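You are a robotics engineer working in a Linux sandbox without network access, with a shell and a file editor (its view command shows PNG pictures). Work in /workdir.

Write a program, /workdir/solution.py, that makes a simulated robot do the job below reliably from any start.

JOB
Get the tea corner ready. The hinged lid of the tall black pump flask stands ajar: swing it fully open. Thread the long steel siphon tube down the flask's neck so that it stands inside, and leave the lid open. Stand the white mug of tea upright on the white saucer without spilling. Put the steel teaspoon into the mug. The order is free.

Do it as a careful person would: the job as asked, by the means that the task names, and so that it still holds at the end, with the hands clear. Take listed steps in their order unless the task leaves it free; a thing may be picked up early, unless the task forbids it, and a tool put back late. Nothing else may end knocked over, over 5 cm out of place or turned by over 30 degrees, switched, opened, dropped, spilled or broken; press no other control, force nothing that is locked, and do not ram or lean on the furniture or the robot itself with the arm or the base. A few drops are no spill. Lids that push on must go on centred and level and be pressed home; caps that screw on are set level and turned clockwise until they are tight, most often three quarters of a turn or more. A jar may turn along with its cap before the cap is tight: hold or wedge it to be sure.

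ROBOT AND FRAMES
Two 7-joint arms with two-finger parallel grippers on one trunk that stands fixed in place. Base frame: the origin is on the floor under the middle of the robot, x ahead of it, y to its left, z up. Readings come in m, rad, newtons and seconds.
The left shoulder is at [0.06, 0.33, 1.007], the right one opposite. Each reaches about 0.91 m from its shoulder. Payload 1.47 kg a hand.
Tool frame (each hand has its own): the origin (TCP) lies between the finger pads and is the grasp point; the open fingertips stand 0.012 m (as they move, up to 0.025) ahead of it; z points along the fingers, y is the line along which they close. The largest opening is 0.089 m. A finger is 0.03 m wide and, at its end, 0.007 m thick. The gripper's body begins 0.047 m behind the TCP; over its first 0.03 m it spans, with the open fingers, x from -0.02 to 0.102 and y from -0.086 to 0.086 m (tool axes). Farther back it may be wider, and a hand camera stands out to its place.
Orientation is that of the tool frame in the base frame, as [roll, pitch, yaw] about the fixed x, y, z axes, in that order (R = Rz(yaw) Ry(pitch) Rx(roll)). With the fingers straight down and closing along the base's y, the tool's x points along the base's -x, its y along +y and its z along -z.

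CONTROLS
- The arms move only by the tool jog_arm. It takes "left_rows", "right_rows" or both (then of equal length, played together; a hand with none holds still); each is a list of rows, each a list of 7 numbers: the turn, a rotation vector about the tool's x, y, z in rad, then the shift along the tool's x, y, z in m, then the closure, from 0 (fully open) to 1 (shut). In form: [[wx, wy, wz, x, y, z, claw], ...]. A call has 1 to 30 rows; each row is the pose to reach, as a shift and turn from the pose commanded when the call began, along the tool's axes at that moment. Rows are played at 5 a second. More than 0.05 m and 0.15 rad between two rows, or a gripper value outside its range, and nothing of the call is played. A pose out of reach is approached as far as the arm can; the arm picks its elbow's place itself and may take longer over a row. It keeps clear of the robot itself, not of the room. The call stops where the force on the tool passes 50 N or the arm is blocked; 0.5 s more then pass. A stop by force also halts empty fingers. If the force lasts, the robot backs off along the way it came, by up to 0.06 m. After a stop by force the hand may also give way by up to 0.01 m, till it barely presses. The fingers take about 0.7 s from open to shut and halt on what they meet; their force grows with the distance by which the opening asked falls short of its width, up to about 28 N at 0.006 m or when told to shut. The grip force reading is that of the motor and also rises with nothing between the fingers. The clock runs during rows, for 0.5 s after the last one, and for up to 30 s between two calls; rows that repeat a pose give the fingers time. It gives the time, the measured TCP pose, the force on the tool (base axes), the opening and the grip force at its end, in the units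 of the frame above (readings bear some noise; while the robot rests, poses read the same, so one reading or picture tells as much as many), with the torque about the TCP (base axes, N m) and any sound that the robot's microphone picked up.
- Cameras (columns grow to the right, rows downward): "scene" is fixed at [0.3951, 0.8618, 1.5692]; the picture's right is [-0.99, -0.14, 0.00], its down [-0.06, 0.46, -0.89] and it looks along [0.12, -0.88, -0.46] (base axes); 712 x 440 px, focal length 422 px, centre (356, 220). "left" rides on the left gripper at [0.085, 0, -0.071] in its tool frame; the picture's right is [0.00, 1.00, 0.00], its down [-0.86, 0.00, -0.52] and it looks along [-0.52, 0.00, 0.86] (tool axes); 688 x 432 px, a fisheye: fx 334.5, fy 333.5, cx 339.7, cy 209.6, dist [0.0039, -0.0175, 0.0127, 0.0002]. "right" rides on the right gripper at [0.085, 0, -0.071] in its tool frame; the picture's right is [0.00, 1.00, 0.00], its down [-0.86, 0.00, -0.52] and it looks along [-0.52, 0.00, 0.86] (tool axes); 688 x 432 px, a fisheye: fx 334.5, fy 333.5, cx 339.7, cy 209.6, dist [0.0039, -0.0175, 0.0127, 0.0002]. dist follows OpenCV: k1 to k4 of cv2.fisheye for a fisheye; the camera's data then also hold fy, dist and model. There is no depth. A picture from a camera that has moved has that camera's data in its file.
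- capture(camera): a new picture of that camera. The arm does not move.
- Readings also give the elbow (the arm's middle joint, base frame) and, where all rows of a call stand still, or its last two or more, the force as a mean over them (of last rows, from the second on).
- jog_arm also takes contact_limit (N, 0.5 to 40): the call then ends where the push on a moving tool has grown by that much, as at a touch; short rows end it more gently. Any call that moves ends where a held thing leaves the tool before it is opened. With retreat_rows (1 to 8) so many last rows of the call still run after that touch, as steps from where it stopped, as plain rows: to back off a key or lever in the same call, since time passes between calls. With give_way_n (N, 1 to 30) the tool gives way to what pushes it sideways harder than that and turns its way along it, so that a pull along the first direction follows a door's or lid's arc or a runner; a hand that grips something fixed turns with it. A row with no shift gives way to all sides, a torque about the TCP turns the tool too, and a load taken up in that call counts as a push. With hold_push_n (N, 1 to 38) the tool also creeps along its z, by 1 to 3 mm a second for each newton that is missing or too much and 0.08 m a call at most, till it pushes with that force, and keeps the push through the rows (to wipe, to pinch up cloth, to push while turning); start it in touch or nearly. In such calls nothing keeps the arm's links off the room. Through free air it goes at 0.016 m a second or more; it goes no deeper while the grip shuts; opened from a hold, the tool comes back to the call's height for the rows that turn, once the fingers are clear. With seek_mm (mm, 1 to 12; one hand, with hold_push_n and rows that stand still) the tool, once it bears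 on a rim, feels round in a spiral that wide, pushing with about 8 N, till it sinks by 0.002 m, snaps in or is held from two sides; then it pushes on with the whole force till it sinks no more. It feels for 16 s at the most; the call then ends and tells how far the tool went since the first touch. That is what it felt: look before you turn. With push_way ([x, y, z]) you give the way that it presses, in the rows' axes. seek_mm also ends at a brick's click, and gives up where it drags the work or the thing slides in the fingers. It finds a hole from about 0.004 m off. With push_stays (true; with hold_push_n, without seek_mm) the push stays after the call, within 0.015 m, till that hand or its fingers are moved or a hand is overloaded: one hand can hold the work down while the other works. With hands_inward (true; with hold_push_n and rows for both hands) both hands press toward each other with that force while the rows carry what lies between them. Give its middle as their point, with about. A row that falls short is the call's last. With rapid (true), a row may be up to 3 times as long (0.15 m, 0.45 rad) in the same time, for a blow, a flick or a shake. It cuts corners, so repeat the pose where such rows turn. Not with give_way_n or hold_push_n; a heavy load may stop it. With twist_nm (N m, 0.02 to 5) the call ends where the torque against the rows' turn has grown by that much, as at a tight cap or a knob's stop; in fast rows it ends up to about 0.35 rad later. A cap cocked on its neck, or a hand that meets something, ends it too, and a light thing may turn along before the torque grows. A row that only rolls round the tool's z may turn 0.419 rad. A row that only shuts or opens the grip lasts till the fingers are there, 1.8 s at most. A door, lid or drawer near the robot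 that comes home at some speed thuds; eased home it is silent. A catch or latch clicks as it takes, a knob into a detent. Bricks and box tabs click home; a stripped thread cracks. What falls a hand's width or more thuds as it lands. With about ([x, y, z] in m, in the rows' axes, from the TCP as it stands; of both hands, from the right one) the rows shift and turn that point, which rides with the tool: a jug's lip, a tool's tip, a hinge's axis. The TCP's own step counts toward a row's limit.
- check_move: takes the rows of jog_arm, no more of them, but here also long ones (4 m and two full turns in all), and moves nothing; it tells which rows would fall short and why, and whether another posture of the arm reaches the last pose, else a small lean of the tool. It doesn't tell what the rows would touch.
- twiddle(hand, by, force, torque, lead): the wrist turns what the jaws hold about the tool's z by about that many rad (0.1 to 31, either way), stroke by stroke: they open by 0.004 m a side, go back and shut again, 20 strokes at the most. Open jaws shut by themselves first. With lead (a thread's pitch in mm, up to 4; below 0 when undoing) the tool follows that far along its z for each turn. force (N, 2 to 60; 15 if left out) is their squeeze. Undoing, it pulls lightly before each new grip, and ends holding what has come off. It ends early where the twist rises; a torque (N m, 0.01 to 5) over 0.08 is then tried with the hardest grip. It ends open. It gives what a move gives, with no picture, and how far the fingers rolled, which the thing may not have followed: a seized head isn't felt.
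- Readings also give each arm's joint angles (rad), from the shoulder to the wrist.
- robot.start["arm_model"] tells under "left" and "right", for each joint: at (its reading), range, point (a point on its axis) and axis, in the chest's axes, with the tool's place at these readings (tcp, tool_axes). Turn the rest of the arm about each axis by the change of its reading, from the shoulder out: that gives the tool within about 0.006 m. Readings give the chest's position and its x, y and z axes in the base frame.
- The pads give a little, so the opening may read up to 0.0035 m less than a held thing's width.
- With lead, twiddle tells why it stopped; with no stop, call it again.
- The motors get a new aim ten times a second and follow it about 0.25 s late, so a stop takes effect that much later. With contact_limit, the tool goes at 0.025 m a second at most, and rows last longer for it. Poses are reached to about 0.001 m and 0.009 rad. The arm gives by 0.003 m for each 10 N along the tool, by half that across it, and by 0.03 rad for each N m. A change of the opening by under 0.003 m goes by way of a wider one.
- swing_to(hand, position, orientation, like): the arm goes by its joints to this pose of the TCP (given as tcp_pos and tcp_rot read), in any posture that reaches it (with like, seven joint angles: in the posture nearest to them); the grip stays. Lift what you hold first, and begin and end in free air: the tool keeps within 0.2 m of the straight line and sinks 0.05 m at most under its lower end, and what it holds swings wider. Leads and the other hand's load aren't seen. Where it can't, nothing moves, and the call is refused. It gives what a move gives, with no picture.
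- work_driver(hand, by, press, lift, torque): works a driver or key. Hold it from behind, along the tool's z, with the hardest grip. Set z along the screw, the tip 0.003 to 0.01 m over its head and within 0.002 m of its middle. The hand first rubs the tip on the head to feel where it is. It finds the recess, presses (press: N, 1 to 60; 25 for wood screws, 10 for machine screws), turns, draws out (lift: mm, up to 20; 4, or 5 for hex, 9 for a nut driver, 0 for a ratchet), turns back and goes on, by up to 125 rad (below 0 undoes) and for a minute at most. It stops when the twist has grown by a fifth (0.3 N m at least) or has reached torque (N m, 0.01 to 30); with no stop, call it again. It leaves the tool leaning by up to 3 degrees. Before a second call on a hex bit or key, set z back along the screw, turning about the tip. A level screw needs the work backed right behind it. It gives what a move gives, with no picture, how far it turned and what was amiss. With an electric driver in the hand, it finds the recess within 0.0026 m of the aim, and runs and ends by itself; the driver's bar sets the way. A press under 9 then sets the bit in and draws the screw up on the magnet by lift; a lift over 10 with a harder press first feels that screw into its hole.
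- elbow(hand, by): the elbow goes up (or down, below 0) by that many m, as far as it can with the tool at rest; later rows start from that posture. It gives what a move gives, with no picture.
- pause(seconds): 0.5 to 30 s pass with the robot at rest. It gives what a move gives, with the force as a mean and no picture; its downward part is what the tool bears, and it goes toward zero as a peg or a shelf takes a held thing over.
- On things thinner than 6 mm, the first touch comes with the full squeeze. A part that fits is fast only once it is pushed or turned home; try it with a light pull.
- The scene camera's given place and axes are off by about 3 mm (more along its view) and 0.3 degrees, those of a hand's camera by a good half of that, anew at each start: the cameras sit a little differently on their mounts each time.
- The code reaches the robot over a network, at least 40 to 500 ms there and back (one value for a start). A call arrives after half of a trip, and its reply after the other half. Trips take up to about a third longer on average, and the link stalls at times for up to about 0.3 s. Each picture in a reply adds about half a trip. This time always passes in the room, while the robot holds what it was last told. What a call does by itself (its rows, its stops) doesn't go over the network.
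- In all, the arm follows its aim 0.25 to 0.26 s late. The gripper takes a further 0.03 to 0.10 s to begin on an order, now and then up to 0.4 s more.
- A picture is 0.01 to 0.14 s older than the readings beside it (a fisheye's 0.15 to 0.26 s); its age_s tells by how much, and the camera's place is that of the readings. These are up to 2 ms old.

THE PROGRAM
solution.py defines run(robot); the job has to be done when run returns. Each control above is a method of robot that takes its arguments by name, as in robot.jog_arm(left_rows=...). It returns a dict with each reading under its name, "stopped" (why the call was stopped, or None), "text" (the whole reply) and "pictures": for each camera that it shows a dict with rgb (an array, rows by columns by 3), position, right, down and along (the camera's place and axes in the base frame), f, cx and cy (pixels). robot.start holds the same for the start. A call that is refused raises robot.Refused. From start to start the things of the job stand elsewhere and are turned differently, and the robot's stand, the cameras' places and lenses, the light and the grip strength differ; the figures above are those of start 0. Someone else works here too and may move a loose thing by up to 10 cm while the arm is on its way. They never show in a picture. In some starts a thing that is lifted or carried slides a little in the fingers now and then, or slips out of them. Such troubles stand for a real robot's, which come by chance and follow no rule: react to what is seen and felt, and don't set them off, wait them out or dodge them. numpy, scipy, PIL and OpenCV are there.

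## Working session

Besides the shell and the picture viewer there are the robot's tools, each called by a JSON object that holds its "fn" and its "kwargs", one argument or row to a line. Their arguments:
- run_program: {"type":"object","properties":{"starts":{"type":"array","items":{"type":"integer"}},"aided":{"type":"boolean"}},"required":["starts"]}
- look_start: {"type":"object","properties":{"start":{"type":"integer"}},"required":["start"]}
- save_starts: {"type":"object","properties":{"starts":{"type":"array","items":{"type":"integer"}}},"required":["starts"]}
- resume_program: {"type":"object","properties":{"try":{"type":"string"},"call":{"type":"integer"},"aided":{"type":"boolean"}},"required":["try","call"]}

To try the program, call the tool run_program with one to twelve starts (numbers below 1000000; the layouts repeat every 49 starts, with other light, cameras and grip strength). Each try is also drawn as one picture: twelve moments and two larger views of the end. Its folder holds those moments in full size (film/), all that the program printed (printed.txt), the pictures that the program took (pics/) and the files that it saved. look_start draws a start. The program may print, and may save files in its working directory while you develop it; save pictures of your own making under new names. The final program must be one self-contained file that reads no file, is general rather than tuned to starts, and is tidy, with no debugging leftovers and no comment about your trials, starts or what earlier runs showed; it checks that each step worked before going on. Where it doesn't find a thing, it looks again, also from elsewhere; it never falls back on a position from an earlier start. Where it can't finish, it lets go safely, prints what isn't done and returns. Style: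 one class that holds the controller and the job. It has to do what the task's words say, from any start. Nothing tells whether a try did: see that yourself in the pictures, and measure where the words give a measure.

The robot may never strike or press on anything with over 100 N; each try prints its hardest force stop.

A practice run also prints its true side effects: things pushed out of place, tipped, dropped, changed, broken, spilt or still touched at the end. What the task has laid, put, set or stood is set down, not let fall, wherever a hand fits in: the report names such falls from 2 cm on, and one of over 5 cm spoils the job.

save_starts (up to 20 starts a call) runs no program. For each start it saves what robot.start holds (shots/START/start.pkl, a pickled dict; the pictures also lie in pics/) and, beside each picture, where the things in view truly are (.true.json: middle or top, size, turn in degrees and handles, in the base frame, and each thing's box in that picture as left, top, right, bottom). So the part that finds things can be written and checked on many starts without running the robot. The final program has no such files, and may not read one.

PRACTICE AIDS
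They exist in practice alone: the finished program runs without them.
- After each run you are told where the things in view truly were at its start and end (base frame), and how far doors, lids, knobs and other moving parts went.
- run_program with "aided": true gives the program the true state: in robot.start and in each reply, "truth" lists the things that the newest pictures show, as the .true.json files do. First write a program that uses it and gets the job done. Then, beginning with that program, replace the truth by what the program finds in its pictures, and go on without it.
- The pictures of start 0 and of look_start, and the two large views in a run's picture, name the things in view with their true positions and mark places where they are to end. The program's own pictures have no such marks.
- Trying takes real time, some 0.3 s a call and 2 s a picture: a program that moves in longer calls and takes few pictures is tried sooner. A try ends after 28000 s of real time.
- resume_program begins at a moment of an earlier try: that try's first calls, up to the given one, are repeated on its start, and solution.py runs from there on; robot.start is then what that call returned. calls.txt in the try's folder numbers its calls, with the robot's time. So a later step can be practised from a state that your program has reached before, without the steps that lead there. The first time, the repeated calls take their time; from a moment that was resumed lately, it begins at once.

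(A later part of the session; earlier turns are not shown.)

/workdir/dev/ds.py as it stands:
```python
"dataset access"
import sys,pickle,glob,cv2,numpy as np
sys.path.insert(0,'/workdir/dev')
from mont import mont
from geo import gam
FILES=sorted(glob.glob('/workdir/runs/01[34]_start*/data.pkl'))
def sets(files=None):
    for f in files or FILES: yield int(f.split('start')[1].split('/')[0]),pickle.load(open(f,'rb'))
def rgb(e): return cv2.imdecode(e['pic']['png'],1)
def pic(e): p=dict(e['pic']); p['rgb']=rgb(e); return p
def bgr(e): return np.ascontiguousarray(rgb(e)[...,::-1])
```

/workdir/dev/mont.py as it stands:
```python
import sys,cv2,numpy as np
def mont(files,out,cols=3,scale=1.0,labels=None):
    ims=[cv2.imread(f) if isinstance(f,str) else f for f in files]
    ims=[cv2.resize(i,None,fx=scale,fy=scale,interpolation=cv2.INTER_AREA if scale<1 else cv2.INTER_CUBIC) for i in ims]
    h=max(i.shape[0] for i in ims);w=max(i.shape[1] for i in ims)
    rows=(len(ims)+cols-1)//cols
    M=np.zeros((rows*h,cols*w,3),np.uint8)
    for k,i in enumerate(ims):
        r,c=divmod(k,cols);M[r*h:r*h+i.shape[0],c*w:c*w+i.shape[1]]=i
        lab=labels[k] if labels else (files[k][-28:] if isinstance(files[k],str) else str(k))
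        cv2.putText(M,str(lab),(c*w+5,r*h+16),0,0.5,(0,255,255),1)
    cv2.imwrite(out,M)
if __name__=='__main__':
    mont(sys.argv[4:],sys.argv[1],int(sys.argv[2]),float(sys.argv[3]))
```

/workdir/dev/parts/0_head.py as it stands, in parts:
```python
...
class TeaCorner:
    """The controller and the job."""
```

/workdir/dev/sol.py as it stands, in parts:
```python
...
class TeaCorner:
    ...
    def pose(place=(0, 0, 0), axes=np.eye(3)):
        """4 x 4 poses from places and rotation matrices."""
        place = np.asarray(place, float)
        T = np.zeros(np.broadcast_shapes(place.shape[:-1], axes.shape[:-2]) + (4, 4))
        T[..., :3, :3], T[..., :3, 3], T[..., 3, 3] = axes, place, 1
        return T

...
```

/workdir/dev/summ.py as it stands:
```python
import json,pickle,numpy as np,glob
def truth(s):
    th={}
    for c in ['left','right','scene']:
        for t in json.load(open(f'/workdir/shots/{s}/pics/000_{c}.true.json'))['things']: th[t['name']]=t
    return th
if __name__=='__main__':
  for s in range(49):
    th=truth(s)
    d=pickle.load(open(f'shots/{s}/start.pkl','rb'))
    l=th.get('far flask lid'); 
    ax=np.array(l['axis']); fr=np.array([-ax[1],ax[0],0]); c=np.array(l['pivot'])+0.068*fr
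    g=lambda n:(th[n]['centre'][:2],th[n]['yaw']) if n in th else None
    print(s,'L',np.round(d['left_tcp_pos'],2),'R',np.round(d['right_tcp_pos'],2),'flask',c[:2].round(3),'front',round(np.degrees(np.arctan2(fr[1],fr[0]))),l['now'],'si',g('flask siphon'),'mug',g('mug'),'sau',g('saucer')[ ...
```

View /workdir/view/m.png

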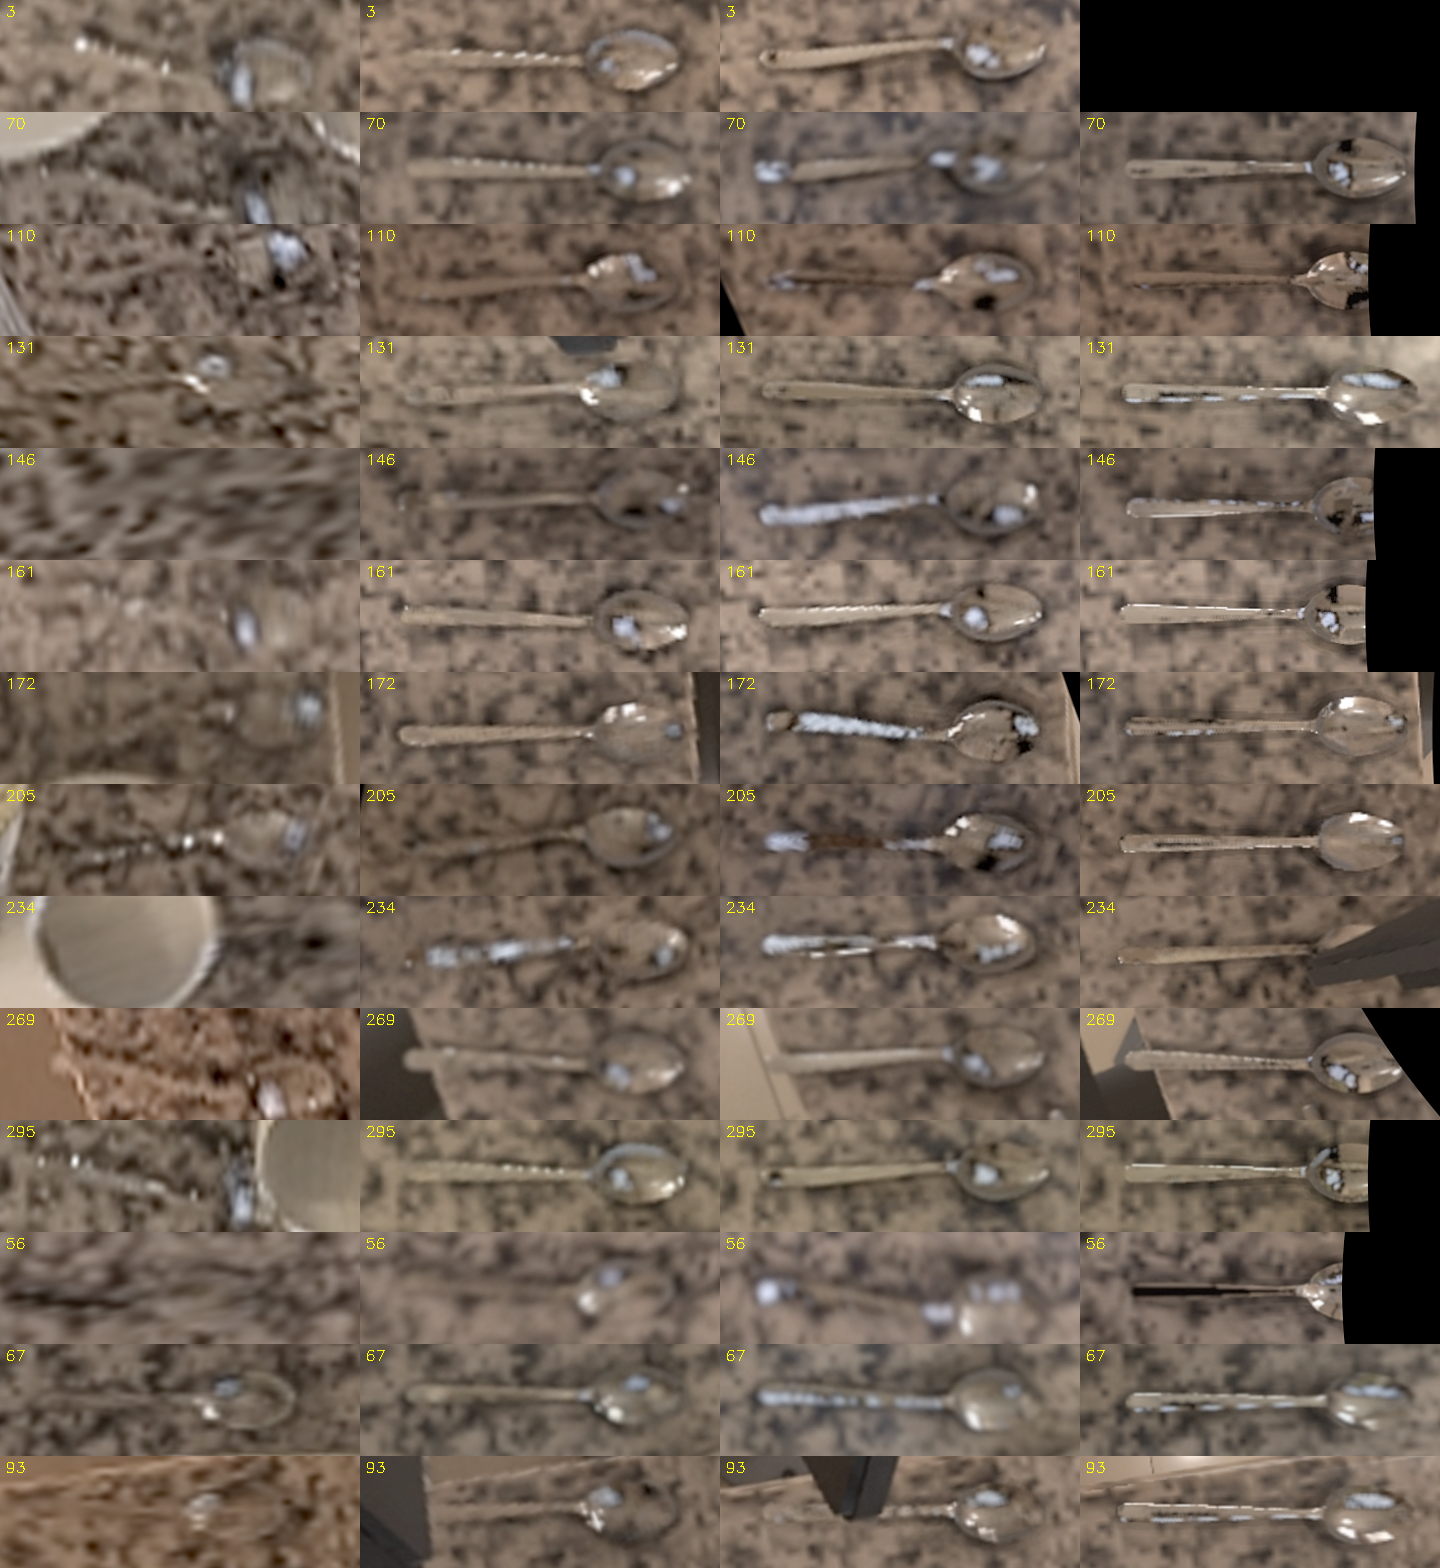

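```bash
cd /workdir && cat > /tmp/v4.py <<'EOF'
from ds import *
from aid import *
for s,d in sets():
    last={}; out=[]; rel={}
    for n,kw,r in d['log']:
        h='left' if 'left_rows' in kw else 'right'
        T=TeaCorner.pose(r[h+'_tcp_pos'],Rotation.from_euler('xyz',r[h+'_tcp_rot']).as_matrix())
        held=r[h+'_grip_force']>8 and r[h+'_opening']>0.002
        for t in r.get('truth') or []:
            nm=t['name']
            if 'centre' not in t or nm=='far flask lid': continue
            c=np.array(t['centre']); near=np.linalg.norm(c-T[:3,3])
            w={'mug':(.066,.083),'flask siphon':(.038,.052),'teaspoon':(.002,.02)}.get(nm,(1,1))
            if held and w[0]<r[h+'_opening']<w[1] and near<0.14:
                own=(c-T[:3,3])@T[:3,:3]
                if nm in rel and np.linalg.norm(own-rel[nm])>0.0035: out.append(f"{r['time_s']:.0f} slid {nm[-6:]} {np.round(1000*(own-rel[nm])).astype(int)} g{np.round(-T[2,:3],1)}")
                rel[nm]=own
            else:
                was=rel.pop(nm,None)
                if nm in last and was is None and np.linalg.norm(c-last[nm])>0.012: out.append(f"{r['time_s']:.0f} MOVED {nm[-6:]} {np.round(1000*(c-last[nm])).astype(int)} tcp@{near:.2f}")
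            last[nm]=c
    print(s,'; '.join(out))
print(sorted({t['name'] for n,kw,r in d['log'] for t in r.get('truth') or []}))
print(d['log'][5][2]['text'])
EOF
dev/py /tmp/v4.py
```

```text
3 5 MOVED le cap [77 74  0] tcp@0.33; 5 MOVED bottle [77 74  0] tcp@0.37; 5 MOVED le cap [  70 -105    0] tcp@0.43; 9 MOVED le cap [-147   31    0] tcp@0.19; 9 MOVED bottle [-77 -74   0] tcp@0.25; 9 MOVED le cap [77 74  0] tcp@0.27; 9 MOVED bottle [77 74  0] tcp@0.31; 9 MOVED le cap [  70 -105    0] tcp@0.34; 9 MOVED bottle [  70 -105    0] tcp@0.38; 14 MOVED le cap [-147   31    0] tcp@0.22; 14 MOVED bottle [-147   31    0] tcp@0.26; 14 MOVED le cap [77 74  0] tcp@0.32; 14 MOVED bottle [77 74  0] tcp@0.35; 14 MOVED le cap [  70 -105    0] tcp@0.36; 14 MOVED bottle [  70 -105    0] tcp@0.39; 18 MOVED le cap [-147   31    0] tcp@0.33; 18 MOVED bottle [-147   31    0] tcp@0.35; 18 MOVED le cap [77 74  0] tcp@0.43; 18 MOVED le cap [  70 -105    0] tcp@0.45; 25 MOVED bottle [77 74  0] tcp@0.21; 25 MOVED le cap [-147   31    0] tcp@0.25; 25 MOVED le cap [77 74  0] tcp@0.25; 25 MOVED bottle [  70 -105    0] tcp@0.32; 25 MOVED le cap [  70 -105    0] tcp@0.35; 27 MOVED bottle [-147   31    0] tcp@0.20; 27 MOVED bottle [77 74  0] tcp@0.21; 27 MOVED le cap [-147   31    0] tcp@0.27; 27 MOVED le cap [77 74  0] tcp@0.28; 27 MOVED bottle [  70 -105    0] tcp@0.32; 27 MOVED le cap [  70 -105    0] tcp@0.37; 30 MOVED bottle [-147   31    0] tcp@0.22; 30 MOVED bottle [77 74  0] tcp@0.22; 30 MOVED le cap [-147   31    0] tcp@0.31; 30 MOVED le cap [77 74  0] tcp@0.31; 30 MOVED bottle [  70 -105    0] tcp@0.33; 32 MOVED bottle [-147   31    0] tcp@0.22; 32 MOVED bottle [77 74  0] tcp@0.22; 32 MOVED le cap [-77 -74   0] tcp@0.31; 32 MOVED le cap [77 74  0] tcp@0.31; 32 MOVED bottle [  70 -105    0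] tcp@0.33; 36 MOVED bottle [-147   31    0] tcp@0.25; 36 MOVED bottle [77 74  0] tcp@0.28; 36 MOVED le cap [-77 -74   0] tcp@0.31; 36 MOVED le cap [77 74  0] tcp@0.33; 36 MOVED bottle [  70 -105    0] tcp@0.39; 40 MOVED bottle [-147   31    0] tcp@0.34; 40 MOVED bottle [77 74  0] tcp@0.39; 40 MOVED le cap [-77 -74   0] tcp@0.39; 40 MOVED le cap [77 74  0] tcp@0.43; 44 MOVED bottle [-77 -74   0] tcp@0.35; 44 MOVED bottle [77 74  0] tcp@0.39; 44 MOVED le cap [-77 -74   0] tcp@0.41; 44 MOVED le cap [77 74  0] tcp@0.45; 45 MOVED bottle [-77 -74   0] tcp@0.35; 45 MOVED bottle [77 74  0] tcp@0.39; 45 MOVED le cap [-77 -74   0] tcp@0.41; 45 MOVED le cap [77 74  0] tcp@0.45; 47 MOVED bottle [-77 -74   0] tcp@0.34; 47 MOVED le cap [-77 -74   0] tcp@0.37; 47 MOVED bottle [77 74  0] tcp@0.39; 47 MOVED le cap [77 74  0] tcp@0.42; 53 MOVED le cap [-77 -74   0] tcp@0.39; 53 MOVED bottle [-77 -74   0] tcp@0.40; 53 MOVED le cap [77 74  0] tcp@0.43; 53 MOVED bottle [77 74  0] tcp@0.44; 58 MOVED le cap [-77 -74   0] tcp@0.39; 64 MOVED le cap [77 74  0] tcp@0.36; 64 MOVED bottle [-77 -74   0] tcp@0.39; 64 MOVED bottle [77 74  0] tcp@0.42; 75 MOVED le cap [-77 -74   0] tcp@0.44; 77 MOVED le cap [147 -31   0] tcp@0.44; 82 MOVED k pump [-13  35   7] tcp@0.12; 82 MOVED le cap [-147   31    0] tcp@0.39; 82 MOVED le cap [147 -31   0] tcp@0.41; 88 MOVED k pump [-15  42 -15] tcp@0.12; 88 MOVED le cap [-147   31    0] tcp@0.33; 88 MOVED le cap [147 -31   0] tcp@0.38; 88 MOVED le cap [-70 105   0] tcp@0.42; 88 MOVED bottle [-77 -74   0] tcp@0.42; 89 MOVED le cap [-77 -74   0] tcp@0.36; 89 MOVED le cap [147 -31   0] tcp@0.40; 89 MOVED le cap [-70 105   0] tcp@0.44; 92 MOVED le cap [-77 -74   0] tcp@0.36; 92 MOVED le cap [147 -31   0] tcp@0.40; 92 MOVED le cap [-70 105   0] tcp@0.45; 94 MOVED le cap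 [-77 -74   0] tcp@0.45; 121 MOVED bottle [147 -31   0] tcp@0.44; 121 MOVED le cap [147 -31   0] tcp@0.45; 127 MOVED le cap [-147   31    0] tcp@0.41; 133 MOVED le cap [147 -31   0] tcp@0.43; 133 MOVED bottle [-147   31    0] tcp@0.43; 138 MOVED le cap [-147   31    0] tcp@0.35; 138 MOVED le cap [147 -31   0] tcp@0.38; 138 MOVED bottle [147 -31   0] tcp@0.41; 138 MOVED le cap [-70 105   0] tcp@0.44; 140 MOVED le cap [-77 -74   0] tcp@0.35; 140 MOVED le cap [147 -31   0] tcp@0.38; 140 MOVED bottle [-147   31    0] tcp@0.38; 140 MOVED bottle [147 -31   0] tcp@0.41; 140 MOVED le cap [-70 105   0] tcp@0.44; 141 MOVED le cap [-77 -74   0] tcp@0.37; 141 MOVED bottle [-147   31    0] tcp@0.41; 141 MOVED le cap [147 -31   0] tcp@0.42; 144 MOVED le cap [-147   31    0] tcp@0.37; 144 MOVED le cap [147 -31   0] tcp@0.42; 146 MOVED le cap [-147   31    0] tcp@0.41
70 5 MOVED le cap [77 74  0] tcp@0.38; 5 MOVED bottle [77 74  0] tcp@0.42; 9 MOVED le cap [-77 -74   0] tcp@0.28; 9 MOVED bottle [-77 -74   0] tcp@0.32; 9 MOVED le cap [77 74  0] tcp@0.34; 9 MOVED bottle [77 74  0] tcp@0.38; 9 MOVED le cap [  70 -105    0] tcp@0.43; 14 MOVED le cap [-147   31    0] tcp@0.26; 14 MOVED bottle [-77 -74   0] tcp@0.31; 14 MOVED le cap [77 74  0] tcp@0.36; 14 MOVED bottle [77 74  0] tcp@0.39; 14 MOVED le cap [  70 -105    0] tcp@0.41; 14 MOVED bottle [  70 -105    0] tcp@0.43; 18 MOVED le cap [-147   31    0] tcp@0.33; 18 MOVED bottle [-147   31    0] tcp@0.35; 18 MOVED le cap [77 74  0] tcp@0.43; 18 MOVED le cap [  70 -105    0] tcp@0.45; 25 MOVED le cap [-147   31    0] tcp@0.22; 25 MOVED le cap [77 74  0] tcp@0.30; 25 MOVED bottle [77 74  0] tcp@0.35; 25 MOVED le cap [  70 -105    0] tcp@0.37; 25 MOVED bottle [  70 -105    0] tcp@0.41; 29 MOVED bottle [-147   31    0] tcp@0.21; 29 MOVED bottle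 [77 74  0] tcp@0.21; 29 MOVED le cap [-147   31    0] tcp@0.25; 29 MOVED le cap [77 74  0] tcp@0.26; 29 MOVED bottle [  70 -105    0] tcp@0.33; 29 MOVED le cap [  70 -105    0] tcp@0.36; 31 MOVED bottle [-147   31    0] tcp@0.21; 31 MOVED bottle [77 74  0] tcp@0.21; 31 MOVED le cap [-147   31    0] tcp@0.28; 31 MOVED le cap [77 74  0] tcp@0.28; 31 MOVED bottle [  70 -105    0] tcp@0.33; 31 MOVED le cap [  70 -105    0] tcp@0.38; 34 MOVED bottle [-147   31    0] tcp@0.22; 34 MOVED bottle [77 74  0] tcp@0.23; 34 MOVED le cap [-147   31    0] tcp@0.31; 34 MOVED le cap [77 74  0] tcp@0.31; 34 MOVED bottle [  70 -105    0] tcp@0.34; 36 MOVED bottle [-147   31    0] tcp@0.22; 36 MOVED bottle [77 74  0] tcp@0.23; 36 MOVED le cap [-77 -74   0] tcp@0.31; 36 MOVED le cap [77 74  0] tcp@0.31; 36 MOVED bottle [  70 -105    0] tcp@0.34; 40 MOVED bottle [-147   31    0] tcp@0.23; 40 MOVED bottle [77 74  0] tcp@0.26; 40 MOVED le cap [-77 -74   0] tcp@0.29; 40 MOVED le cap [77 74  0] tcp@0.32; 40 MOVED bottle [  70 -105    0] tcp@0.36; 44 MOVED bottle [-147   31    0] tcp@0.29; 44 MOVED bottle [77 74  0] tcp@0.34; 44 MOVED le cap [-77 -74   0] tcp@0.34; 44 MOVED le cap [77 74  0] tcp@0.39; 44 MOVED bottle [  70 -105    0] tcp@0.43; 48 MOVED bottle [-147   31    0] tcp@0.29; 48 MOVED bottle [77 74  0] tcp@0.35; 48 MOVED le cap [-77 -74   0] tcp@0.36; 48 MOVED le cap [77 74  0] tcp@0.41; 48 MOVED bottle [  70 -105    0] tcp@0.44; 49 MOVED bottle [-147   31    0] tcp@0.29; 49 MOVED bottle [77 74  0] tcp@0.35; 49 MOVED le cap [-77 -74   0] tcp@0.36; 49 MOVED le cap [77 74  0] tcp@0.41; 49 MOVED bottle [  70 -105    0] tcp@0.44; 51 MOVED bottle [-147   31    0] tcp@0.28; 51 MOVED le cap [-77 -74   0] tcp@0.32; 51 MOVED bottle [77 74  0] tcp@0.34; 51 MOVED le cap [77 74  0] tcp@0.38; 51 MOVED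 bottle [  70 -105    0] tcp@0.43; 54 MOVED bottle [-147   31    0] tcp@0.28; 54 MOVED le cap [-77 -74   0] tcp@0.32; 54 MOVED bottle [77 74  0] tcp@0.34; 54 MOVED le cap [77 74  0] tcp@0.38; 54 MOVED bottle [  70 -105    0] tcp@0.43; 57 MOVED bottle [-147   31    0] tcp@0.22; 57 MOVED le cap [-77 -74   0] tcp@0.28; 57 MOVED bottle [77 74  0] tcp@0.30; 57 MOVED le cap [77 74  0] tcp@0.35; 57 MOVED bottle [  70 -105    0] tcp@0.36; 57 MOVED le cap [  70 -105    0] tcp@0.40; 60 MOVED bottle [-147   31    0] tcp@0.23; 60 MOVED bottle [77 74  0] tcp@0.32; 60 MOVED le cap [-147   31    0] tcp@0.32; 60 MOVED bottle [  70 -105    0] tcp@0.37; 60 MOVED le cap [77 74  0] tcp@0.38; 60 MOVED le cap [  70 -105    0] tcp@0.43; 62 MOVED aspoon [-30  -5   0] tcp@0.03; 62 MOVED bottle [-147   31    0] tcp@0.24; 62 MOVED bottle [77 74  0] tcp@0.32; 62 MOVED le cap [-147   31    0] tcp@0.34; 62 MOVED bottle [  70 -105    0] tcp@0.38; 62 MOVED le cap [77 74  0] tcp@0.40; 62 MOVED le cap [  70 -105    0] tcp@0.44; 63 MOVED bottle [-147   31    0] tcp@0.24; 63 MOVED bottle [77 74  0] tcp@0.32; 63 MOVED le cap [-147   31    0] tcp@0.33; 63 MOVED bottle [  70 -105    0] tcp@0.38; 63 MOVED le cap [77 74  0] tcp@0.40; 63 MOVED le cap [  70 -105    0] tcp@0.44; 65 MOVED bottle [-147   31    0] tcp@0.22; 65 MOVED le cap [-147   31    0] tcp@0.28; 65 MOVED bottle [77 74  0] tcp@0.30; 65 MOVED le cap [77 74  0] tcp@0.35; 65 MOVED bottle [  70 -105    0] tcp@0.36; 65 MOVED le cap [  70 -105    0] tcp@0.40; 72 MOVED le cap [-147   31    0] tcp@0.29; 72 MOVED bottle [-147   31    0] tcp@0.31; 72 MOVED le cap [77 74  0] tcp@0.35; 72 MOVED bottle [77 74  0] tcp@0.37; 72 MOVED le cap [  70 -105    0] tcp@0.44; 79 MOVED bottle [-77 -74   0] tcp@0.29; 79 MOVED bottle [77 74  0] tcp@0.35; 79 MOVED le cap [-70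 105   0] tcp@0.38; 79 MOVED bottle [  70 -105    0] tcp@0.44; 80 MOVED bottle [-147   31    0] tcp@0.29; 80 MOVED bottle [77 74  0] tcp@0.35; 80 MOVED bottle [  70 -105    0] tcp@0.44; 82 MOVED bottle [-147   31    0] tcp@0.28; 82 MOVED bottle [77 74  0] tcp@0.33; 82 MOVED bottle [  70 -105    0] tcp@0.42; 82 MOVED le cap [  70 -105    0] tcp@0.44; 85 MOVED bottle [-147   31    0] tcp@0.28; 85 MOVED le cap [-147   31    0] tcp@0.30; 85 MOVED bottle [77 74  0] tcp@0.33; 85 MOVED le cap [77 74  0] tcp@0.35; 85 MOVED bottle [  70 -105    0] tcp@0.42; 85 MOVED le cap [  70 -105    0] tcp@0.44; 89 MOVED le cap [-147   31    0] tcp@0.29; 89 MOVED bottle [-147   31    0] tcp@0.32; 89 MOVED le cap [77 74  0] tcp@0.36; 89 MOVED bottle [77 74  0] tcp@0.39; 89 MOVED le cap [  70 -105    0] tcp@0.44; 94 MOVED le cap [-147   31    0] tcp@0.29; 94 MOVED bottle [-77 -74   0] tcp@0.36; 94 MOVED le cap [147 -31   0] tcp@0.38; 94 MOVED le cap [-70 105   0] tcp@0.39; 94 MOVED bottle [147 -31   0] tcp@0.44; 100 MOVED le cap [-77 -74   0] tcp@0.40; 100 MOVED bottle [-70 105   0] tcp@0.44; 114 MOVED le cap [147 -31   0] tcp@0.32; 114 MOVED le cap [-70 105   0] tcp@0.38; 114 MOVED bottle [-77 -74   0] tcp@0.38; 114 MOVED bottle [147 -31   0] tcp@0.39; 116 MOVED le cap [  70 -105    0] tcp@0.30; 116 MOVED le cap [-147   31    0] tcp@0.30; 116 MOVED le cap [77 74  0] tcp@0.38; 116 MOVED bottle [-147   31    0] tcp@0.37; 116 MOVED bottle [77 74  0] tcp@0.44; 119 MOVED le cap [  70 -105    0] tcp@0.29; 119 MOVED le cap [-147   31    0] tcp@0.30; 119 MOVED bottle [  70 -105    0] tcp@0.36; 119 MOVED le cap [77 74  0] tcp@0.37; 119 MOVED bottle [-147   31    0] tcp@0.37; 119 MOVED bottle [77 74  0] tcp@0.43; 120 MOVED le cap [  70 -105    0] tcp@0.29; 120 MOVED le cap [-147   31    0] tcp@0.30; 120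 MOVED bottle [  70 -105    0] tcp@0.36; 120 MOVED le cap [77 74  0] tcp@0.37; 120 MOVED bottle [-147   31    0] tcp@0.37; 120 MOVED bottle [77 74  0] tcp@0.43; 125 MOVED k pump [-42   4   7] tcp@0.08; 125 MOVED le cap [-77 -74   0] tcp@0.31; 125 MOVED le cap [147 -31   0] tcp@0.33; 125 MOVED le cap [-70 105   0] tcp@0.39; 125 MOVED bottle [-77 -74   0] tcp@0.39; 125 MOVED bottle [147 -31   0] tcp@0.40; 129 MOVED k pump [-39   3 -14] tcp@0.08; 129 MOVED le cap [-77 -74   0] tcp@0.32; 129 MOVED le cap [147 -31   0] tcp@0.37; 129 MOVED le cap [-70 105   0] tcp@0.41; 129 MOVED bottle [-147   31    0] tcp@0.40; 129 MOVED bottle [147 -31   0] tcp@0.44; 130 MOVED le cap [-77 -74   0] tcp@0.32; 130 MOVED le cap [147 -31   0] tcp@0.37; 130 MOVED le cap [-70 105   0] tcp@0.41; 130 MOVED bottle [-147   31    0] tcp@0.40; 130 MOVED bottle [147 -31   0] tcp@0.44; 132 MOVED le cap [-77 -74   0] tcp@0.32; 132 MOVED le cap [147 -31   0] tcp@0.38; 132 MOVED bottle [-147   31    0] tcp@0.38; 132 MOVED le cap [-70 105   0] tcp@0.41; 132 MOVED bottle [147 -31   0] tcp@0.44; 135 MOVED le cap [-77 -74   0] tcp@0.32; 135 MOVED le cap [147 -31   0] tcp@0.38; 135 MOVED bottle [-147   31    0] tcp@0.38; 135 MOVED le cap [-70 105   0] tcp@0.41; 135 MOVED bottle [147 -31   0] tcp@0.44; 142 MOVED le cap [-77 -74   0] tcp@0.35; 142 MOVED le cap [77 74  0] tcp@0.44; 142 MOVED bottle [-147   31    0] tcp@0.43; 147 MOVED le cap [-77 -74   0] tcp@0.35; 147 MOVED le cap [77 74  0] tcp@0.44; 153 MOVED le cap [-77 -74   0] tcp@0.33; 153 MOVED le cap [77 74  0] tcp@0.44; 153 MOVED bottle [77 74  0] tcp@0.44; 153 MOVED le cap [  70 -105    0] tcp@0.45; 159 MOVED bottle [-77 -74   0] tcp@0.39; 159 MOVED le cap [-147   31    0] tcp@0.43; 182 MOVED le cap [77 74  0] tcp@0.40; 182 MOVED le cap [  70 -105    0] tcp@0.45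; 188 MOVED le cap [-147   31    0] tcp@0.22; 188 MOVED le cap [147 -31   0] tcp@0.29; 188 MOVED le cap [-70 105   0] tcp@0.30; 188 MOVED bottle [147 -31   0] tcp@0.39; 188 MOVED bottle [-70 105   0] tcp@0.39; 193 MOVED le cap [-77 -74   0] tcp@0.21; 193 MOVED le cap [147 -31   0] tcp@0.25; 193 MOVED le cap [-70 105   0] tcp@0.29; 193 MOVED bottle [-77 -74   0] tcp@0.31; 193 MOVED bottle [147 -31   0] tcp@0.33; 193 MOVED bottle [-70 105   0] tcp@0.37; 198 MOVED le cap [-77 -74   0] tcp@0.25; 198 MOVED le cap [147 -31   0] tcp@0.25; 198 MOVED le cap [-70 105   0] tcp@0.32; 198 MOVED bottle [-77 -74   0] tcp@0.31; 198 MOVED bottle [147 -31   0] tcp@0.32; 198 MOVED bottle [-70 105   0] tcp@0.38; 200 MOVED le cap [-77 -74   0] tcp@0.25; 200 MOVED le cap [147 -31   0] tcp@0.25; 200 MOVED le cap [-70 105   0] tcp@0.32; 200 MOVED bottle [-77 -74   0] tcp@0.31; 200 MOVED bottle [147 -31   0] tcp@0.31; 200 MOVED bottle [-70 105   0] tcp@0.38; 201 MOVED le cap [-77 -74   0] tcp@0.22; 201 MOVED le cap [147 -31   0] tcp@0.24; 201 MOVED le cap [-70 105   0] tcp@0.30; 201 MOVED bottle [-77 -74   0] tcp@0.30; 201 MOVED bottle [147 -31   0] tcp@0.32; 201 MOVED bottle [-70 105   0] tcp@0.37; 216 MOVED le cap [-77 -74   0] tcp@0.37; 216 MOVED bottle [-77 -74   0] tcp@0.42; 220 MOVED le cap [147 -31   0] tcp@0.24; 220 MOVED le cap [-70 105   0] tcp@0.26; 220 MOVED bottle [147 -31   0] tcp@0.33; 220 MOVED bottle [-70 105   0] tcp@0.34; 225 MOVED le cap [-77 -74   0] tcp@0.35; 225 MOVED bottle [-77 -74   0] tcp@0.41; 225 MOVED le cap [147 -31   0] tcp@0.45
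110 5 MOVED le cap [77 74  0] tcp@0.41; 9 MOVED le cap [-77 -74   0] tcp@0.27; 9 MOVED le cap [77 74  0] tcp@0.34; 9 MOVED bottle [77 74  0] tcp@0.37; 9 MOVED le cap [  70 -105    0] tcp@0.42; 12 MOVED le cap [-147   31    0] tcp@0.38; 12 MOVED bottle [-77 -74   0] tcp@0.40; 22 MOVED le cap [77 74  0] tcp@0.32; 22 MOVED bottle [77 74  0] tcp@0.36; 22 MOVED le cap [  70 -105    0] tcp@0.44; 36 MOVED le cap [-147   31    0] tcp@0.23; 36 MOVED bottle [-77 -74   0] tcp@0.30; 36 MOVED le cap [147 -31   0] tcp@0.33; 36 MOVED le cap [-70 105   0] tcp@0.34; 36 MOVED bottle [147 -31   0] tcp@0.38; 36 MOVED bottle [-70 105   0] tcp@0.39; 38 MOVED le cap [-77 -74   0] tcp@0.25; 38 MOVED le cap [147 -31   0] tcp@0.32; 38 MOVED bottle [-77 -74   0] tcp@0.32; 38 MOVED le cap [-70 105   0] tcp@0.35; 38 MOVED bottle [147 -31   0] tcp@0.38; 38 MOVED bottle [-70 105   0] tcp@0.40; 43 MOVED k pump [ -2 -37   7] tcp@0.12; 43 MOVED le cap [-77 -74   0] tcp@0.34; 43 MOVED le cap [147 -31   0] tcp@0.39; 43 MOVED bottle [-77 -74   0] tcp@0.42; 43 MOVED le cap [-70 105   0] tcp@0.43; 48 MOVED k pump [ -4 -48 -16] tcp@0.12; 48 MOVED le cap [-77 -74   0] tcp@0.43; 49 MOVED le cap [147 -31   0] tcp@0.45; 52 MOVED le cap [-147   31    0] tcp@0.40; 52 MOVED le cap [147 -31   0] tcp@0.45; 64 MOVED le cap [-147   31    0] tcp@0.44; 95 MOVED le cap [147 -31   0] tcp@0.38; 95 MOVED bottle [147 -31   0] tcp@0.40; 95 MOVED le cap [-70 105   0] tcp@0.43; 96 MOVED le cap [-77 -74   0] tcp@0.33; 96 MOVED bottle [-147   31    0] tcp@0.36; 96 MOVED le cap [147 -31   0] tcp@0.38; 96 MOVED bottle [147 -31   0] tcp@0.40; 96 MOVED le cap [-70 105   0] tcp@0.43; 97 MOVED le cap [-77 -74   0] tcp@0.30; 97 MOVED bottle [-147   31    0] tcp@0.34; 97 MOVED le cap [147 -31   0] tcp@0.36; 97 MOVED le cap [-70 105   0] tcp@0.40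; 97 MOVED bottle [147 -31   0] tcp@0.40; 97 MOVED bottle [-70 105   0] tcp@0.43; 100 MOVED le cap [-77 -74   0] tcp@0.30; 100 MOVED bottle [-77 -74   0] tcp@0.34; 100 MOVED le cap [147 -31   0] tcp@0.36; 100 MOVED le cap [-70 105   0] tcp@0.40; 100 MOVED bottle [147 -31   0] tcp@0.40; 100 MOVED bottle [-70 105   0] tcp@0.43; 102 MOVED le cap [-77 -74   0] tcp@0.28; 102 MOVED bottle [-77 -74   0] tcp@0.35; 102 MOVED le cap [147 -31   0] tcp@0.38; 102 MOVED le cap [-70 105   0] tcp@0.39; 102 MOVED bottle [147 -31   0] tcp@0.43; 102 MOVED bottle [-70 105   0] tcp@0.44; 115 MOVED le cap [-77 -74   0] tcp@0.41; 115 MOVED bottle [-77 -74   0] tcp@0.42; 119 MOVED bottle [77 74  0] tcp@0.14; 119 MOVED bottle [-77 -74   0] tcp@0.15; 119 MOVED le cap [77 74  0] tcp@0.20; 119 MOVED le cap [-77 -74   0] tcp@0.21; 119 MOVED bottle [147 -31   0] tcp@0.26; 119 MOVED le cap [147 -31   0] tcp@0.30; 121 MOVED bottle [-70 105   0] tcp@0.15; 121 MOVED bottle [-77 -74   0] tcp@0.15; 121 MOVED le cap [-70 105   0] tcp@0.24; 121 MOVED bottle [147 -31   0] tcp@0.26; 121 MOVED le cap [  70 -105    0] tcp@0.32; 124 MOVED bottle [-70 105   0] tcp@0.17; 124 MOVED bottle [-77 -74   0] tcp@0.17; 124 MOVED bottle [147 -31   0] tcp@0.28; 124 MOVED le cap [-70 105   0] tcp@0.27; 124 MOVED le cap [  70 -105    0] tcp@0.35; 125 MOVED bottle [-70 105   0] tcp@0.17; 125 MOVED bottle [-77 -74   0] tcp@0.17; 125 MOVED bottle [147 -31   0] tcp@0.28; 125 MOVED le cap [-70 105   0] tcp@0.27; 125 MOVED le cap [  70 -105    0] tcp@0.35; 130 MOVED bottle [-147   31    0] tcp@0.19; 130 MOVED bottle [77 74  0] tcp@0.22; 130 MOVED le cap [-70 105   0] tcp@0.29; 130 MOVED bottle [  70 -105    0] tcp@0.33; 130 MOVED le cap [  70 -105    0] tcp@0.38; 134 MOVED bottle [-147   31    0] tcp@0.28; 134 MOVED bottle [77 74  0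] tcp@0.35; 134 MOVED le cap [-70 105   0] tcp@0.39; 134 MOVED bottle [  70 -105    0] tcp@0.43; 138 MOVED bottle [-147   31    0] tcp@0.29; 138 MOVED bottle [77 74  0] tcp@0.35; 138 MOVED le cap [-77 -74   0] tcp@0.36; 138 MOVED le cap [77 74  0] tcp@0.41; 138 MOVED bottle [  70 -105    0] tcp@0.44; 139 MOVED bottle [-147   31    0] tcp@0.29; 139 MOVED bottle [77 74  0] tcp@0.35; 139 MOVED le cap [-77 -74   0] tcp@0.36; 139 MOVED le cap [77 74  0] tcp@0.41; 139 MOVED bottle [  70 -105    0] tcp@0.44; 141 MOVED bottle [-147   31    0] tcp@0.28; 141 MOVED le cap [-77 -74   0] tcp@0.32; 141 MOVED bottle [77 74  0] tcp@0.34; 141 MOVED le cap [77 74  0] tcp@0.37; 141 MOVED bottle [  70 -105    0] tcp@0.43; 144 MOVED bottle [-147   31    0] tcp@0.28; 144 MOVED le cap [-77 -74   0] tcp@0.32; 144 MOVED bottle [77 74  0] tcp@0.34; 144 MOVED le cap [77 74  0] tcp@0.37; 144 MOVED bottle [  70 -105    0] tcp@0.43; 147 MOVED bottle [-147   31    0] tcp@0.14; 147 MOVED le cap [-77 -74   0] tcp@0.23; 147 MOVED bottle [147 -31   0] tcp@0.24; 147 MOVED bottle [-70 105   0] tcp@0.24; 147 MOVED le cap [147 -31   0] tcp@0.30; 147 MOVED le cap [-70 105   0] tcp@0.30; 150 MOVED bottle [-77 -74   0] tcp@0.16; 150 MOVED bottle [147 -31   0] tcp@0.25; 150 MOVED bottle [-70 105   0] tcp@0.26; 150 MOVED le cap [-77 -74   0] tcp@0.27; 150 MOVED le cap [147 -31   0] tcp@0.33; 150 MOVED le cap [-70 105   0] tcp@0.34; 152 MOVED bottle [-77 -74   0] tcp@0.18; 152 MOVED bottle [147 -31   0] tcp@0.25; 152 MOVED bottle [-70 105   0] tcp@0.26; 152 MOVED le cap [-77 -74   0] tcp@0.29; 152 MOVED le cap [147 -31   0] tcp@0.34; 152 MOVED le cap [-70 105   0] tcp@0.35; 154 MOVED bottle [-77 -74   0] tcp@0.18; 154 MOVED bottle [147 -31   0] tcp@0.25; 154 MOVED bottle [-70 105   0] tcp@0.26; 154 MOVED le cap [-77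 -74   0] tcp@0.29; 154 MOVED le cap [147 -31   0] tcp@0.34; 154 MOVED le cap [-70 105   0] tcp@0.35; 156 MOVED bottle [-77 -74   0] tcp@0.14; 156 MOVED le cap [-77 -74   0] tcp@0.23; 156 MOVED bottle [147 -31   0] tcp@0.24; 156 MOVED bottle [-70 105   0] tcp@0.24; 156 MOVED le cap [147 -31   0] tcp@0.30; 156 MOVED le cap [-70 105   0] tcp@0.30; 160 MOVED le cap [-77 -74   0] tcp@0.17; 160 MOVED bottle [-77 -74   0] tcp@0.23; 160 MOVED le cap [77 74  0] tcp@0.26; 160 MOVED bottle [77 74  0] tcp@0.30; 160 MOVED le cap [  70 -105    0] tcp@0.32; 160 MOVED bottle [  70 -105    0] tcp@0.35; 164 MOVED le cap [-147   31    0] tcp@0.28; 164 MOVED bottle [-147   31    0] tcp@0.29; 164 MOVED le cap [77 74  0] tcp@0.34; 164 MOVED bottle [77 74  0] tcp@0.35; 164 MOVED le cap [  70 -105    0] tcp@0.43; 164 MOVED bottle [  70 -105    0] tcp@0.44; 171 MOVED bottle [-147   31    0] tcp@0.28; 171 MOVED le cap [-147   31    0] tcp@0.32; 171 MOVED bottle [77 74  0] tcp@0.33; 171 MOVED le cap [77 74  0] tcp@0.37; 171 MOVED bottle [  70 -105    0] tcp@0.42; 172 MOVED bottle [-147   31    0] tcp@0.28; 172 MOVED le cap [-77 -74   0] tcp@0.32; 172 MOVED bottle [77 74  0] tcp@0.34; 172 MOVED le cap [77 74  0] tcp@0.37; 172 MOVED bottle [  70 -105    0] tcp@0.42; 174 MOVED bottle [-147   31    0] tcp@0.29; 174 MOVED le cap [-77 -74   0] tcp@0.32; 174 MOVED bottle [77 74  0] tcp@0.36; 174 MOVED le cap [77 74  0] tcp@0.39; 174 MOVED bottle [  70 -105    0] tcp@0.44; 176 MOVED bottle [-147   31    0] tcp@0.29; 176 MOVED le cap [-77 -74   0] tcp@0.32; 176 MOVED bottle [77 74  0] tcp@0.36; 176 MOVED le cap [77 74  0] tcp@0.39; 176 MOVED bottle [  70 -105    0] tcp@0.44; 181 MOVED le cap [-77 -74   0] tcp@0.33; 181 MOVED bottle [-147   31    0] tcp@0.35; 181 MOVED le cap [77 74  0] tcp@0.41; 181 MOVED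 bottle [77 74  0] tcp@0.42
< truncated lines 4-13 >
... 31    0] tcp@0.19; 159 MOVED bottle [77 74  0] tcp@0.27; 159 MOVED le cap [-147   31    0] tcp@0.30; 159 MOVED bottle [  70 -105    0] tcp@0.32; 159 MOVED le cap [77 74  0] tcp@0.35; 159 MOVED le cap [  70 -105    0] tcp@0.39; 161 MOVED bottle [-147   31    0] tcp@0.15; 161 MOVED le cap [-147   31    0] tcp@0.23; 161 MOVED bottle [77 74  0] tcp@0.24; 161 MOVED bottle [  70 -105    0] tcp@0.29; 161 MOVED le cap [77 74  0] tcp@0.30; 161 MOVED le cap [  70 -105    0] tcp@0.34; 164 MOVED bottle [-147   31    0] tcp@0.15; 164 MOVED le cap [-147   31    0] tcp@0.24; 164 MOVED bottle [77 74  0] tcp@0.24; 164 MOVED bottle [  70 -105    0] tcp@0.29; 164 MOVED le cap [77 74  0] tcp@0.30; 164 MOVED le cap [  70 -105    0] tcp@0.34; 167 MOVED le cap [-147   31    0] tcp@0.27; 167 MOVED bottle [-147   31    0] tcp@0.32; 167 MOVED le cap [77 74  0] tcp@0.33; 167 MOVED bottle [77 74  0] tcp@0.36; 167 MOVED le cap [  70 -105    0] tcp@0.42
93 5 MOVED le cap [77 74  0] tcp@0.41; 9 MOVED le cap [-77 -74   0] tcp@0.27; 9 MOVED le cap [77 74  0] tcp@0.34; 9 MOVED bottle [77 74  0] tcp@0.37; 9 MOVED le cap [  70 -105    0] tcp@0.42; 13 MOVED le cap [-147   31    0] tcp@0.38; 13 MOVED bottle [-77 -74   0] tcp@0.40; 23 MOVED le cap [77 74  0] tcp@0.36; 23 MOVED le cap [-77 -74   0] tcp@0.37; 23 MOVED bottle [77 74  0] tcp@0.41; 23 MOVED bottle [-77 -74   0] tcp@0.41; 37 MOVED le cap [147 -31   0] tcp@0.40; 37 MOVED le cap [-70 105   0] tcp@0.45; 40 MOVED le cap [-77 -74   0] tcp@0.35; 40 MOVED le cap [147 -31   0] tcp@0.39; 40 MOVED le cap [-70 105   0] tcp@0.44; 42 MOVED le cap [-77 -74   0] tcp@0.34; 42 MOVED le cap [147 -31   0] tcp@0.37; 42 MOVED le cap [-70 105   0] tcp@0.43; 42 MOVED bottle [147 -31   0] tcp@0.43; 44 MOVED le cap [-77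 -74   0] tcp@0.34; 44 MOVED le cap [147 -31   0] tcp@0.37; 44 MOVED bottle [-147   31    0] tcp@0.41; 44 MOVED le cap [-70 105   0] tcp@0.43; 44 MOVED bottle [147 -31   0] tcp@0.43; 49 MOVED k pump [-41   9   7] tcp@0.08; 49 MOVED le cap [-77 -74   0] tcp@0.36; 49 MOVED le cap [147 -31   0] tcp@0.41; 49 MOVED bottle [-147   31    0] tcp@0.43; 53 MOVED k pump [-39   8 -15] tcp@0.08; 53 MOVED le cap [-147   31    0] tcp@0.38; 80 MOVED bottle [77 74  0] tcp@0.43; 80 MOVED bottle [  70 -105    0] tcp@0.44; 84 MOVED bottle [-147   31    0] tcp@0.33; 84 MOVED bottle [77 74  0] tcp@0.44; 84 MOVED bottle [  70 -105    0] tcp@0.44; 86 MOVED bottle [-147   31    0] tcp@0.34; 86 MOVED bottle [77 74  0] tcp@0.45; 86 MOVED bottle [  70 -105    0] tcp@0.45; 88 MOVED bottle [-147   31    0] tcp@0.34; 88 MOVED bottle [77 74  0] tcp@0.45; 88 MOVED bottle [  70 -105    0] tcp@0.45; 91 MOVED siphon [-14  22  25] tcp@0.04; 91 MOVED bottle [-147   31    0] tcp@0.35; 91 MOVED bottle [77 74  0] tcp@0.45; 94 MOVED siphon [  1   0 -25] tcp@0.04; 94 MOVED bottle [-77 -74   0] tcp@0.35; 94 MOVED bottle [77 74  0] tcp@0.45; 95 MOVED bottle [-77 -74   0] tcp@0.35; 95 MOVED bottle [77 74  0] tcp@0.45; 98 MOVED bottle [-77 -74   0] tcp@0.34; 98 MOVED bottle [77 74  0] tcp@0.44; 110 MOVED le cap [77 74  0] tcp@0.39; 110 MOVED bottle [-77 -74   0] tcp@0.42; 114 MOVED le cap [-77 -74   0] tcp@0.43; 132 MOVED le cap [77 74  0] tcp@0.26; 132 MOVED le cap [  70 -105    0] tcp@0.34; 132 MOVED bottle [77 74  0] tcp@0.37; 138 MOVED le cap [-147   31    0] tcp@0.29; 138 MOVED le cap [147 -31   0] tcp@0.36; 138 MOVED le cap [-70 105   0] tcp@0.38; 138 MOVED bottle [-77 -74   0] tcp@0.40; 145 MOVED le cap [-77 -74   0] tcp@0.27; 145 MOVED le cap [147 -31   0] tcp@0.33; 145 MOVED le cap [-70 105   0] tcp@0.37; 145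 MOVED bottle [147 -31   0] tcp@0.40; 145 MOVED bottle [-70 105   0] tcp@0.43; 151 MOVED le cap [-77 -74   0] tcp@0.31; 151 MOVED bottle [-77 -74   0] tcp@0.34; 151 MOVED le cap [147 -31   0] tcp@0.35; 151 MOVED bottle [147 -31   0] tcp@0.39; 151 MOVED le cap [-70 105   0] tcp@0.40; 151 MOVED bottle [-70 105   0] tcp@0.43; 152 MOVED le cap [-77 -74   0] tcp@0.31; 152 MOVED bottle [-77 -74   0] tcp@0.34; 152 MOVED le cap [147 -31   0] tcp@0.35; 152 MOVED bottle [147 -31   0] tcp@0.39; 152 MOVED le cap [-70 105   0] tcp@0.40; 152 MOVED bottle [-70 105   0] tcp@0.43; 154 MOVED le cap [-77 -74   0] tcp@0.26; 154 MOVED bottle [-77 -74   0] tcp@0.30; 154 MOVED le cap [147 -31   0] tcp@0.32; 154 MOVED bottle [147 -31   0] tcp@0.35; 154 MOVED le cap [-70 105   0] tcp@0.36; 154 MOVED bottle [-70 105   0] tcp@0.39; 158 MOVED le cap [-77 -74   0] tcp@0.26; 158 MOVED bottle [-77 -74   0] tcp@0.30; 158 MOVED le cap [147 -31   0] tcp@0.32; 158 MOVED bottle [147 -31   0] tcp@0.36; 158 MOVED le cap [-70 105   0] tcp@0.36; 158 MOVED bottle [-70 105   0] tcp@0.39; 162 MOVED le cap [-77 -74   0] tcp@0.24; 162 MOVED bottle [-77 -74   0] tcp@0.30; 162 MOVED le cap [147 -31   0] tcp@0.31; 162 MOVED le cap [-70 105   0] tcp@0.34; 162 MOVED bottle [147 -31   0] tcp@0.36; 162 MOVED bottle [-70 105   0] tcp@0.39; 166 MOVED le cap [-77 -74   0] tcp@0.21; 166 MOVED bottle [-77 -74   0] tcp@0.29; 166 MOVED le cap [147 -31   0] tcp@0.30; 166 MOVED le cap [-70 105   0] tcp@0.32; 166 MOVED bottle [147 -31   0] tcp@0.36; 166 MOVED bottle [-70 105   0] tcp@0.37; 174 MOVED le cap [-77 -74   0] tcp@0.27; 174 MOVED le cap [77 74  0] tcp@0.33; 174 MOVED le cap [  70 -105    0] tcp@0.39; 174 MOVED bottle [-77 -74   0] tcp@0.39; 174 MOVED bottle [77 74  0] tcp@0.43; 179 MOVED bottle [-77 -74   0] tcp@0.21; 179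 MOVED le cap [-70 105   0] tcp@0.24; 179 MOVED le cap [-77 -74   0] tcp@0.25; 179 MOVED bottle [147 -31   0] tcp@0.32; 181 MOVED bottle [-70 105   0] tcp@0.20; 181 MOVED bottle [-77 -74   0] tcp@0.21; 181 MOVED le cap [77 74  0] tcp@0.27; 181 MOVED bottle [147 -31   0] tcp@0.32; 185 MOVED bottle [-70 105   0] tcp@0.21; 185 MOVED bottle [-77 -74   0] tcp@0.22; 185 MOVED bottle [147 -31   0] tcp@0.33; 187 MOVED bottle [-70 105   0] tcp@0.21; 187 MOVED bottle [-77 -74   0] tcp@0.22; 187 MOVED bottle [147 -31   0] tcp@0.33; 191 MOVED bottle [-147   31    0] tcp@0.24; 191 MOVED bottle [77 74  0] tcp@0.26; 191 MOVED bottle [  70 -105    0] tcp@0.37; 191 MOVED le cap [  70 -105    0] tcp@0.42; 196 MOVED bottle [-147   31    0] tcp@0.32; 196 MOVED bottle [77 74  0] tcp@0.37; 196 MOVED le cap [-70 105   0] tcp@0.41; 200 MOVED bottle [-77 -74   0] tcp@0.33; 200 MOVED bottle [77 74  0] tcp@0.38; 200 MOVED le cap [-77 -74   0] tcp@0.39; 200 MOVED le cap [77 74  0] tcp@0.43; 202 MOVED bottle [-77 -74   0] tcp@0.33; 202 MOVED bottle [77 74  0] tcp@0.38; 202 MOVED le cap [-77 -74   0] tcp@0.39; 202 MOVED le cap [77 74  0] tcp@0.43; 204 MOVED bottle [-77 -74   0] tcp@0.32; 204 MOVED le cap [-77 -74   0] tcp@0.35; 204 MOVED bottle [77 74  0] tcp@0.37; 204 MOVED le cap [77 74  0] tcp@0.40; 207 MOVED bottle [-77 -74   0] tcp@0.32; 207 MOVED le cap [-77 -74   0] tcp@0.35; 207 MOVED bottle [77 74  0] tcp@0.37; 207 MOVED le cap [77 74  0] tcp@0.40; 211 MOVED bottle [-77 -74   0] tcp@0.38; 211 MOVED le cap [-77 -74   0] tcp@0.42; 225 MOVED le cap [77 74  0] tcp@0.38; 225 MOVED bottle [77 74  0] tcp@0.39; 233 MOVED bottle [-77 -74   0] tcp@0.32; 233 MOVED le cap [-77 -74   0] tcp@0.36; 233 MOVED bottle [77 74  0] tcp@0.38; 233 MOVED le cap [77 74  0] tcp@0.41; 235 MOVED bottle [-77 -74   0] tcp@0.32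; 235 MOVED le cap [-77 -74   0] tcp@0.36; 235 MOVED bottle [77 74  0] tcp@0.38; 235 MOVED le cap [77 74  0] tcp@0.41; 237 MOVED bottle [-77 -74   0] tcp@0.31; 237 MOVED le cap [-77 -74   0] tcp@0.34; 237 MOVED bottle [77 74  0] tcp@0.36; 237 MOVED le cap [77 74  0] tcp@0.38; 241 MOVED bottle [-77 -74   0] tcp@0.31; 241 MOVED le cap [-77 -74   0] tcp@0.34; 241 MOVED bottle [77 74  0] tcp@0.36; 241 MOVED le cap [77 74  0] tcp@0.38; 243 MOVED le cap [-77 -74   0] tcp@0.30; 243 MOVED bottle [-77 -74   0] tcp@0.32; 243 MOVED le cap [77 74  0] tcp@0.33; 243 MOVED bottle [77 74  0] tcp@0.35
['bottle cap', 'dish soap bottle', 'far flask lid', 'far flask pump', 'far window handle', 'flask', 'flask siphon', 'mug', 'pump flask', 'saucer', 'sink plug', 'soap bottle flip cap', 'tap lever', 'tap spout', 'teaspoon', 'tray', 'water bottle']
time_s: 26.7
left_tcp_pos: [0.2204, 0.6104, 1.0514]
left_tcp_rot: [3.14, 0.028, 1.803]
left_ft_force: [-0.5, 0.9, -0.9]
left_moment: [-0.06, 0.03, 0.03]
left_opening: 0.089
left_grip_force: 0.0
left_joint angles: [-1.021, -0.518, -0.035, 2.276, 0.003, 1.403, 0.75]
left_elbow: [0.0026, 0.2484, 1.2895]
right_tcp_pos: [0.327, -0.3299, 1.0961]
right_tcp_rot: [3.141, 0.0, -3.141]
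right_ft_force: [-0.5, 0.0, 0.7]
right_moment: [-0.05, -0.02, -0.02]
right_opening: 0.0887
right_grip_force: 0.1
right_joint angles: [-1.176, -1.023, 0.606, 2.229, 0.524, 1.81, 2.449]
right_elbow: [0.0009, -0.1064, 1.1956]
left joints allow a turn about the tool's z of: [5.236, -3.491]
chest position: [0.0001, 0.0001, 1.0069]
chest axes: [[1.0, 0.0, -0.0001], [0.0, 1.0, -0.0002], [0.0001, 0.0002, 1.0]]
```

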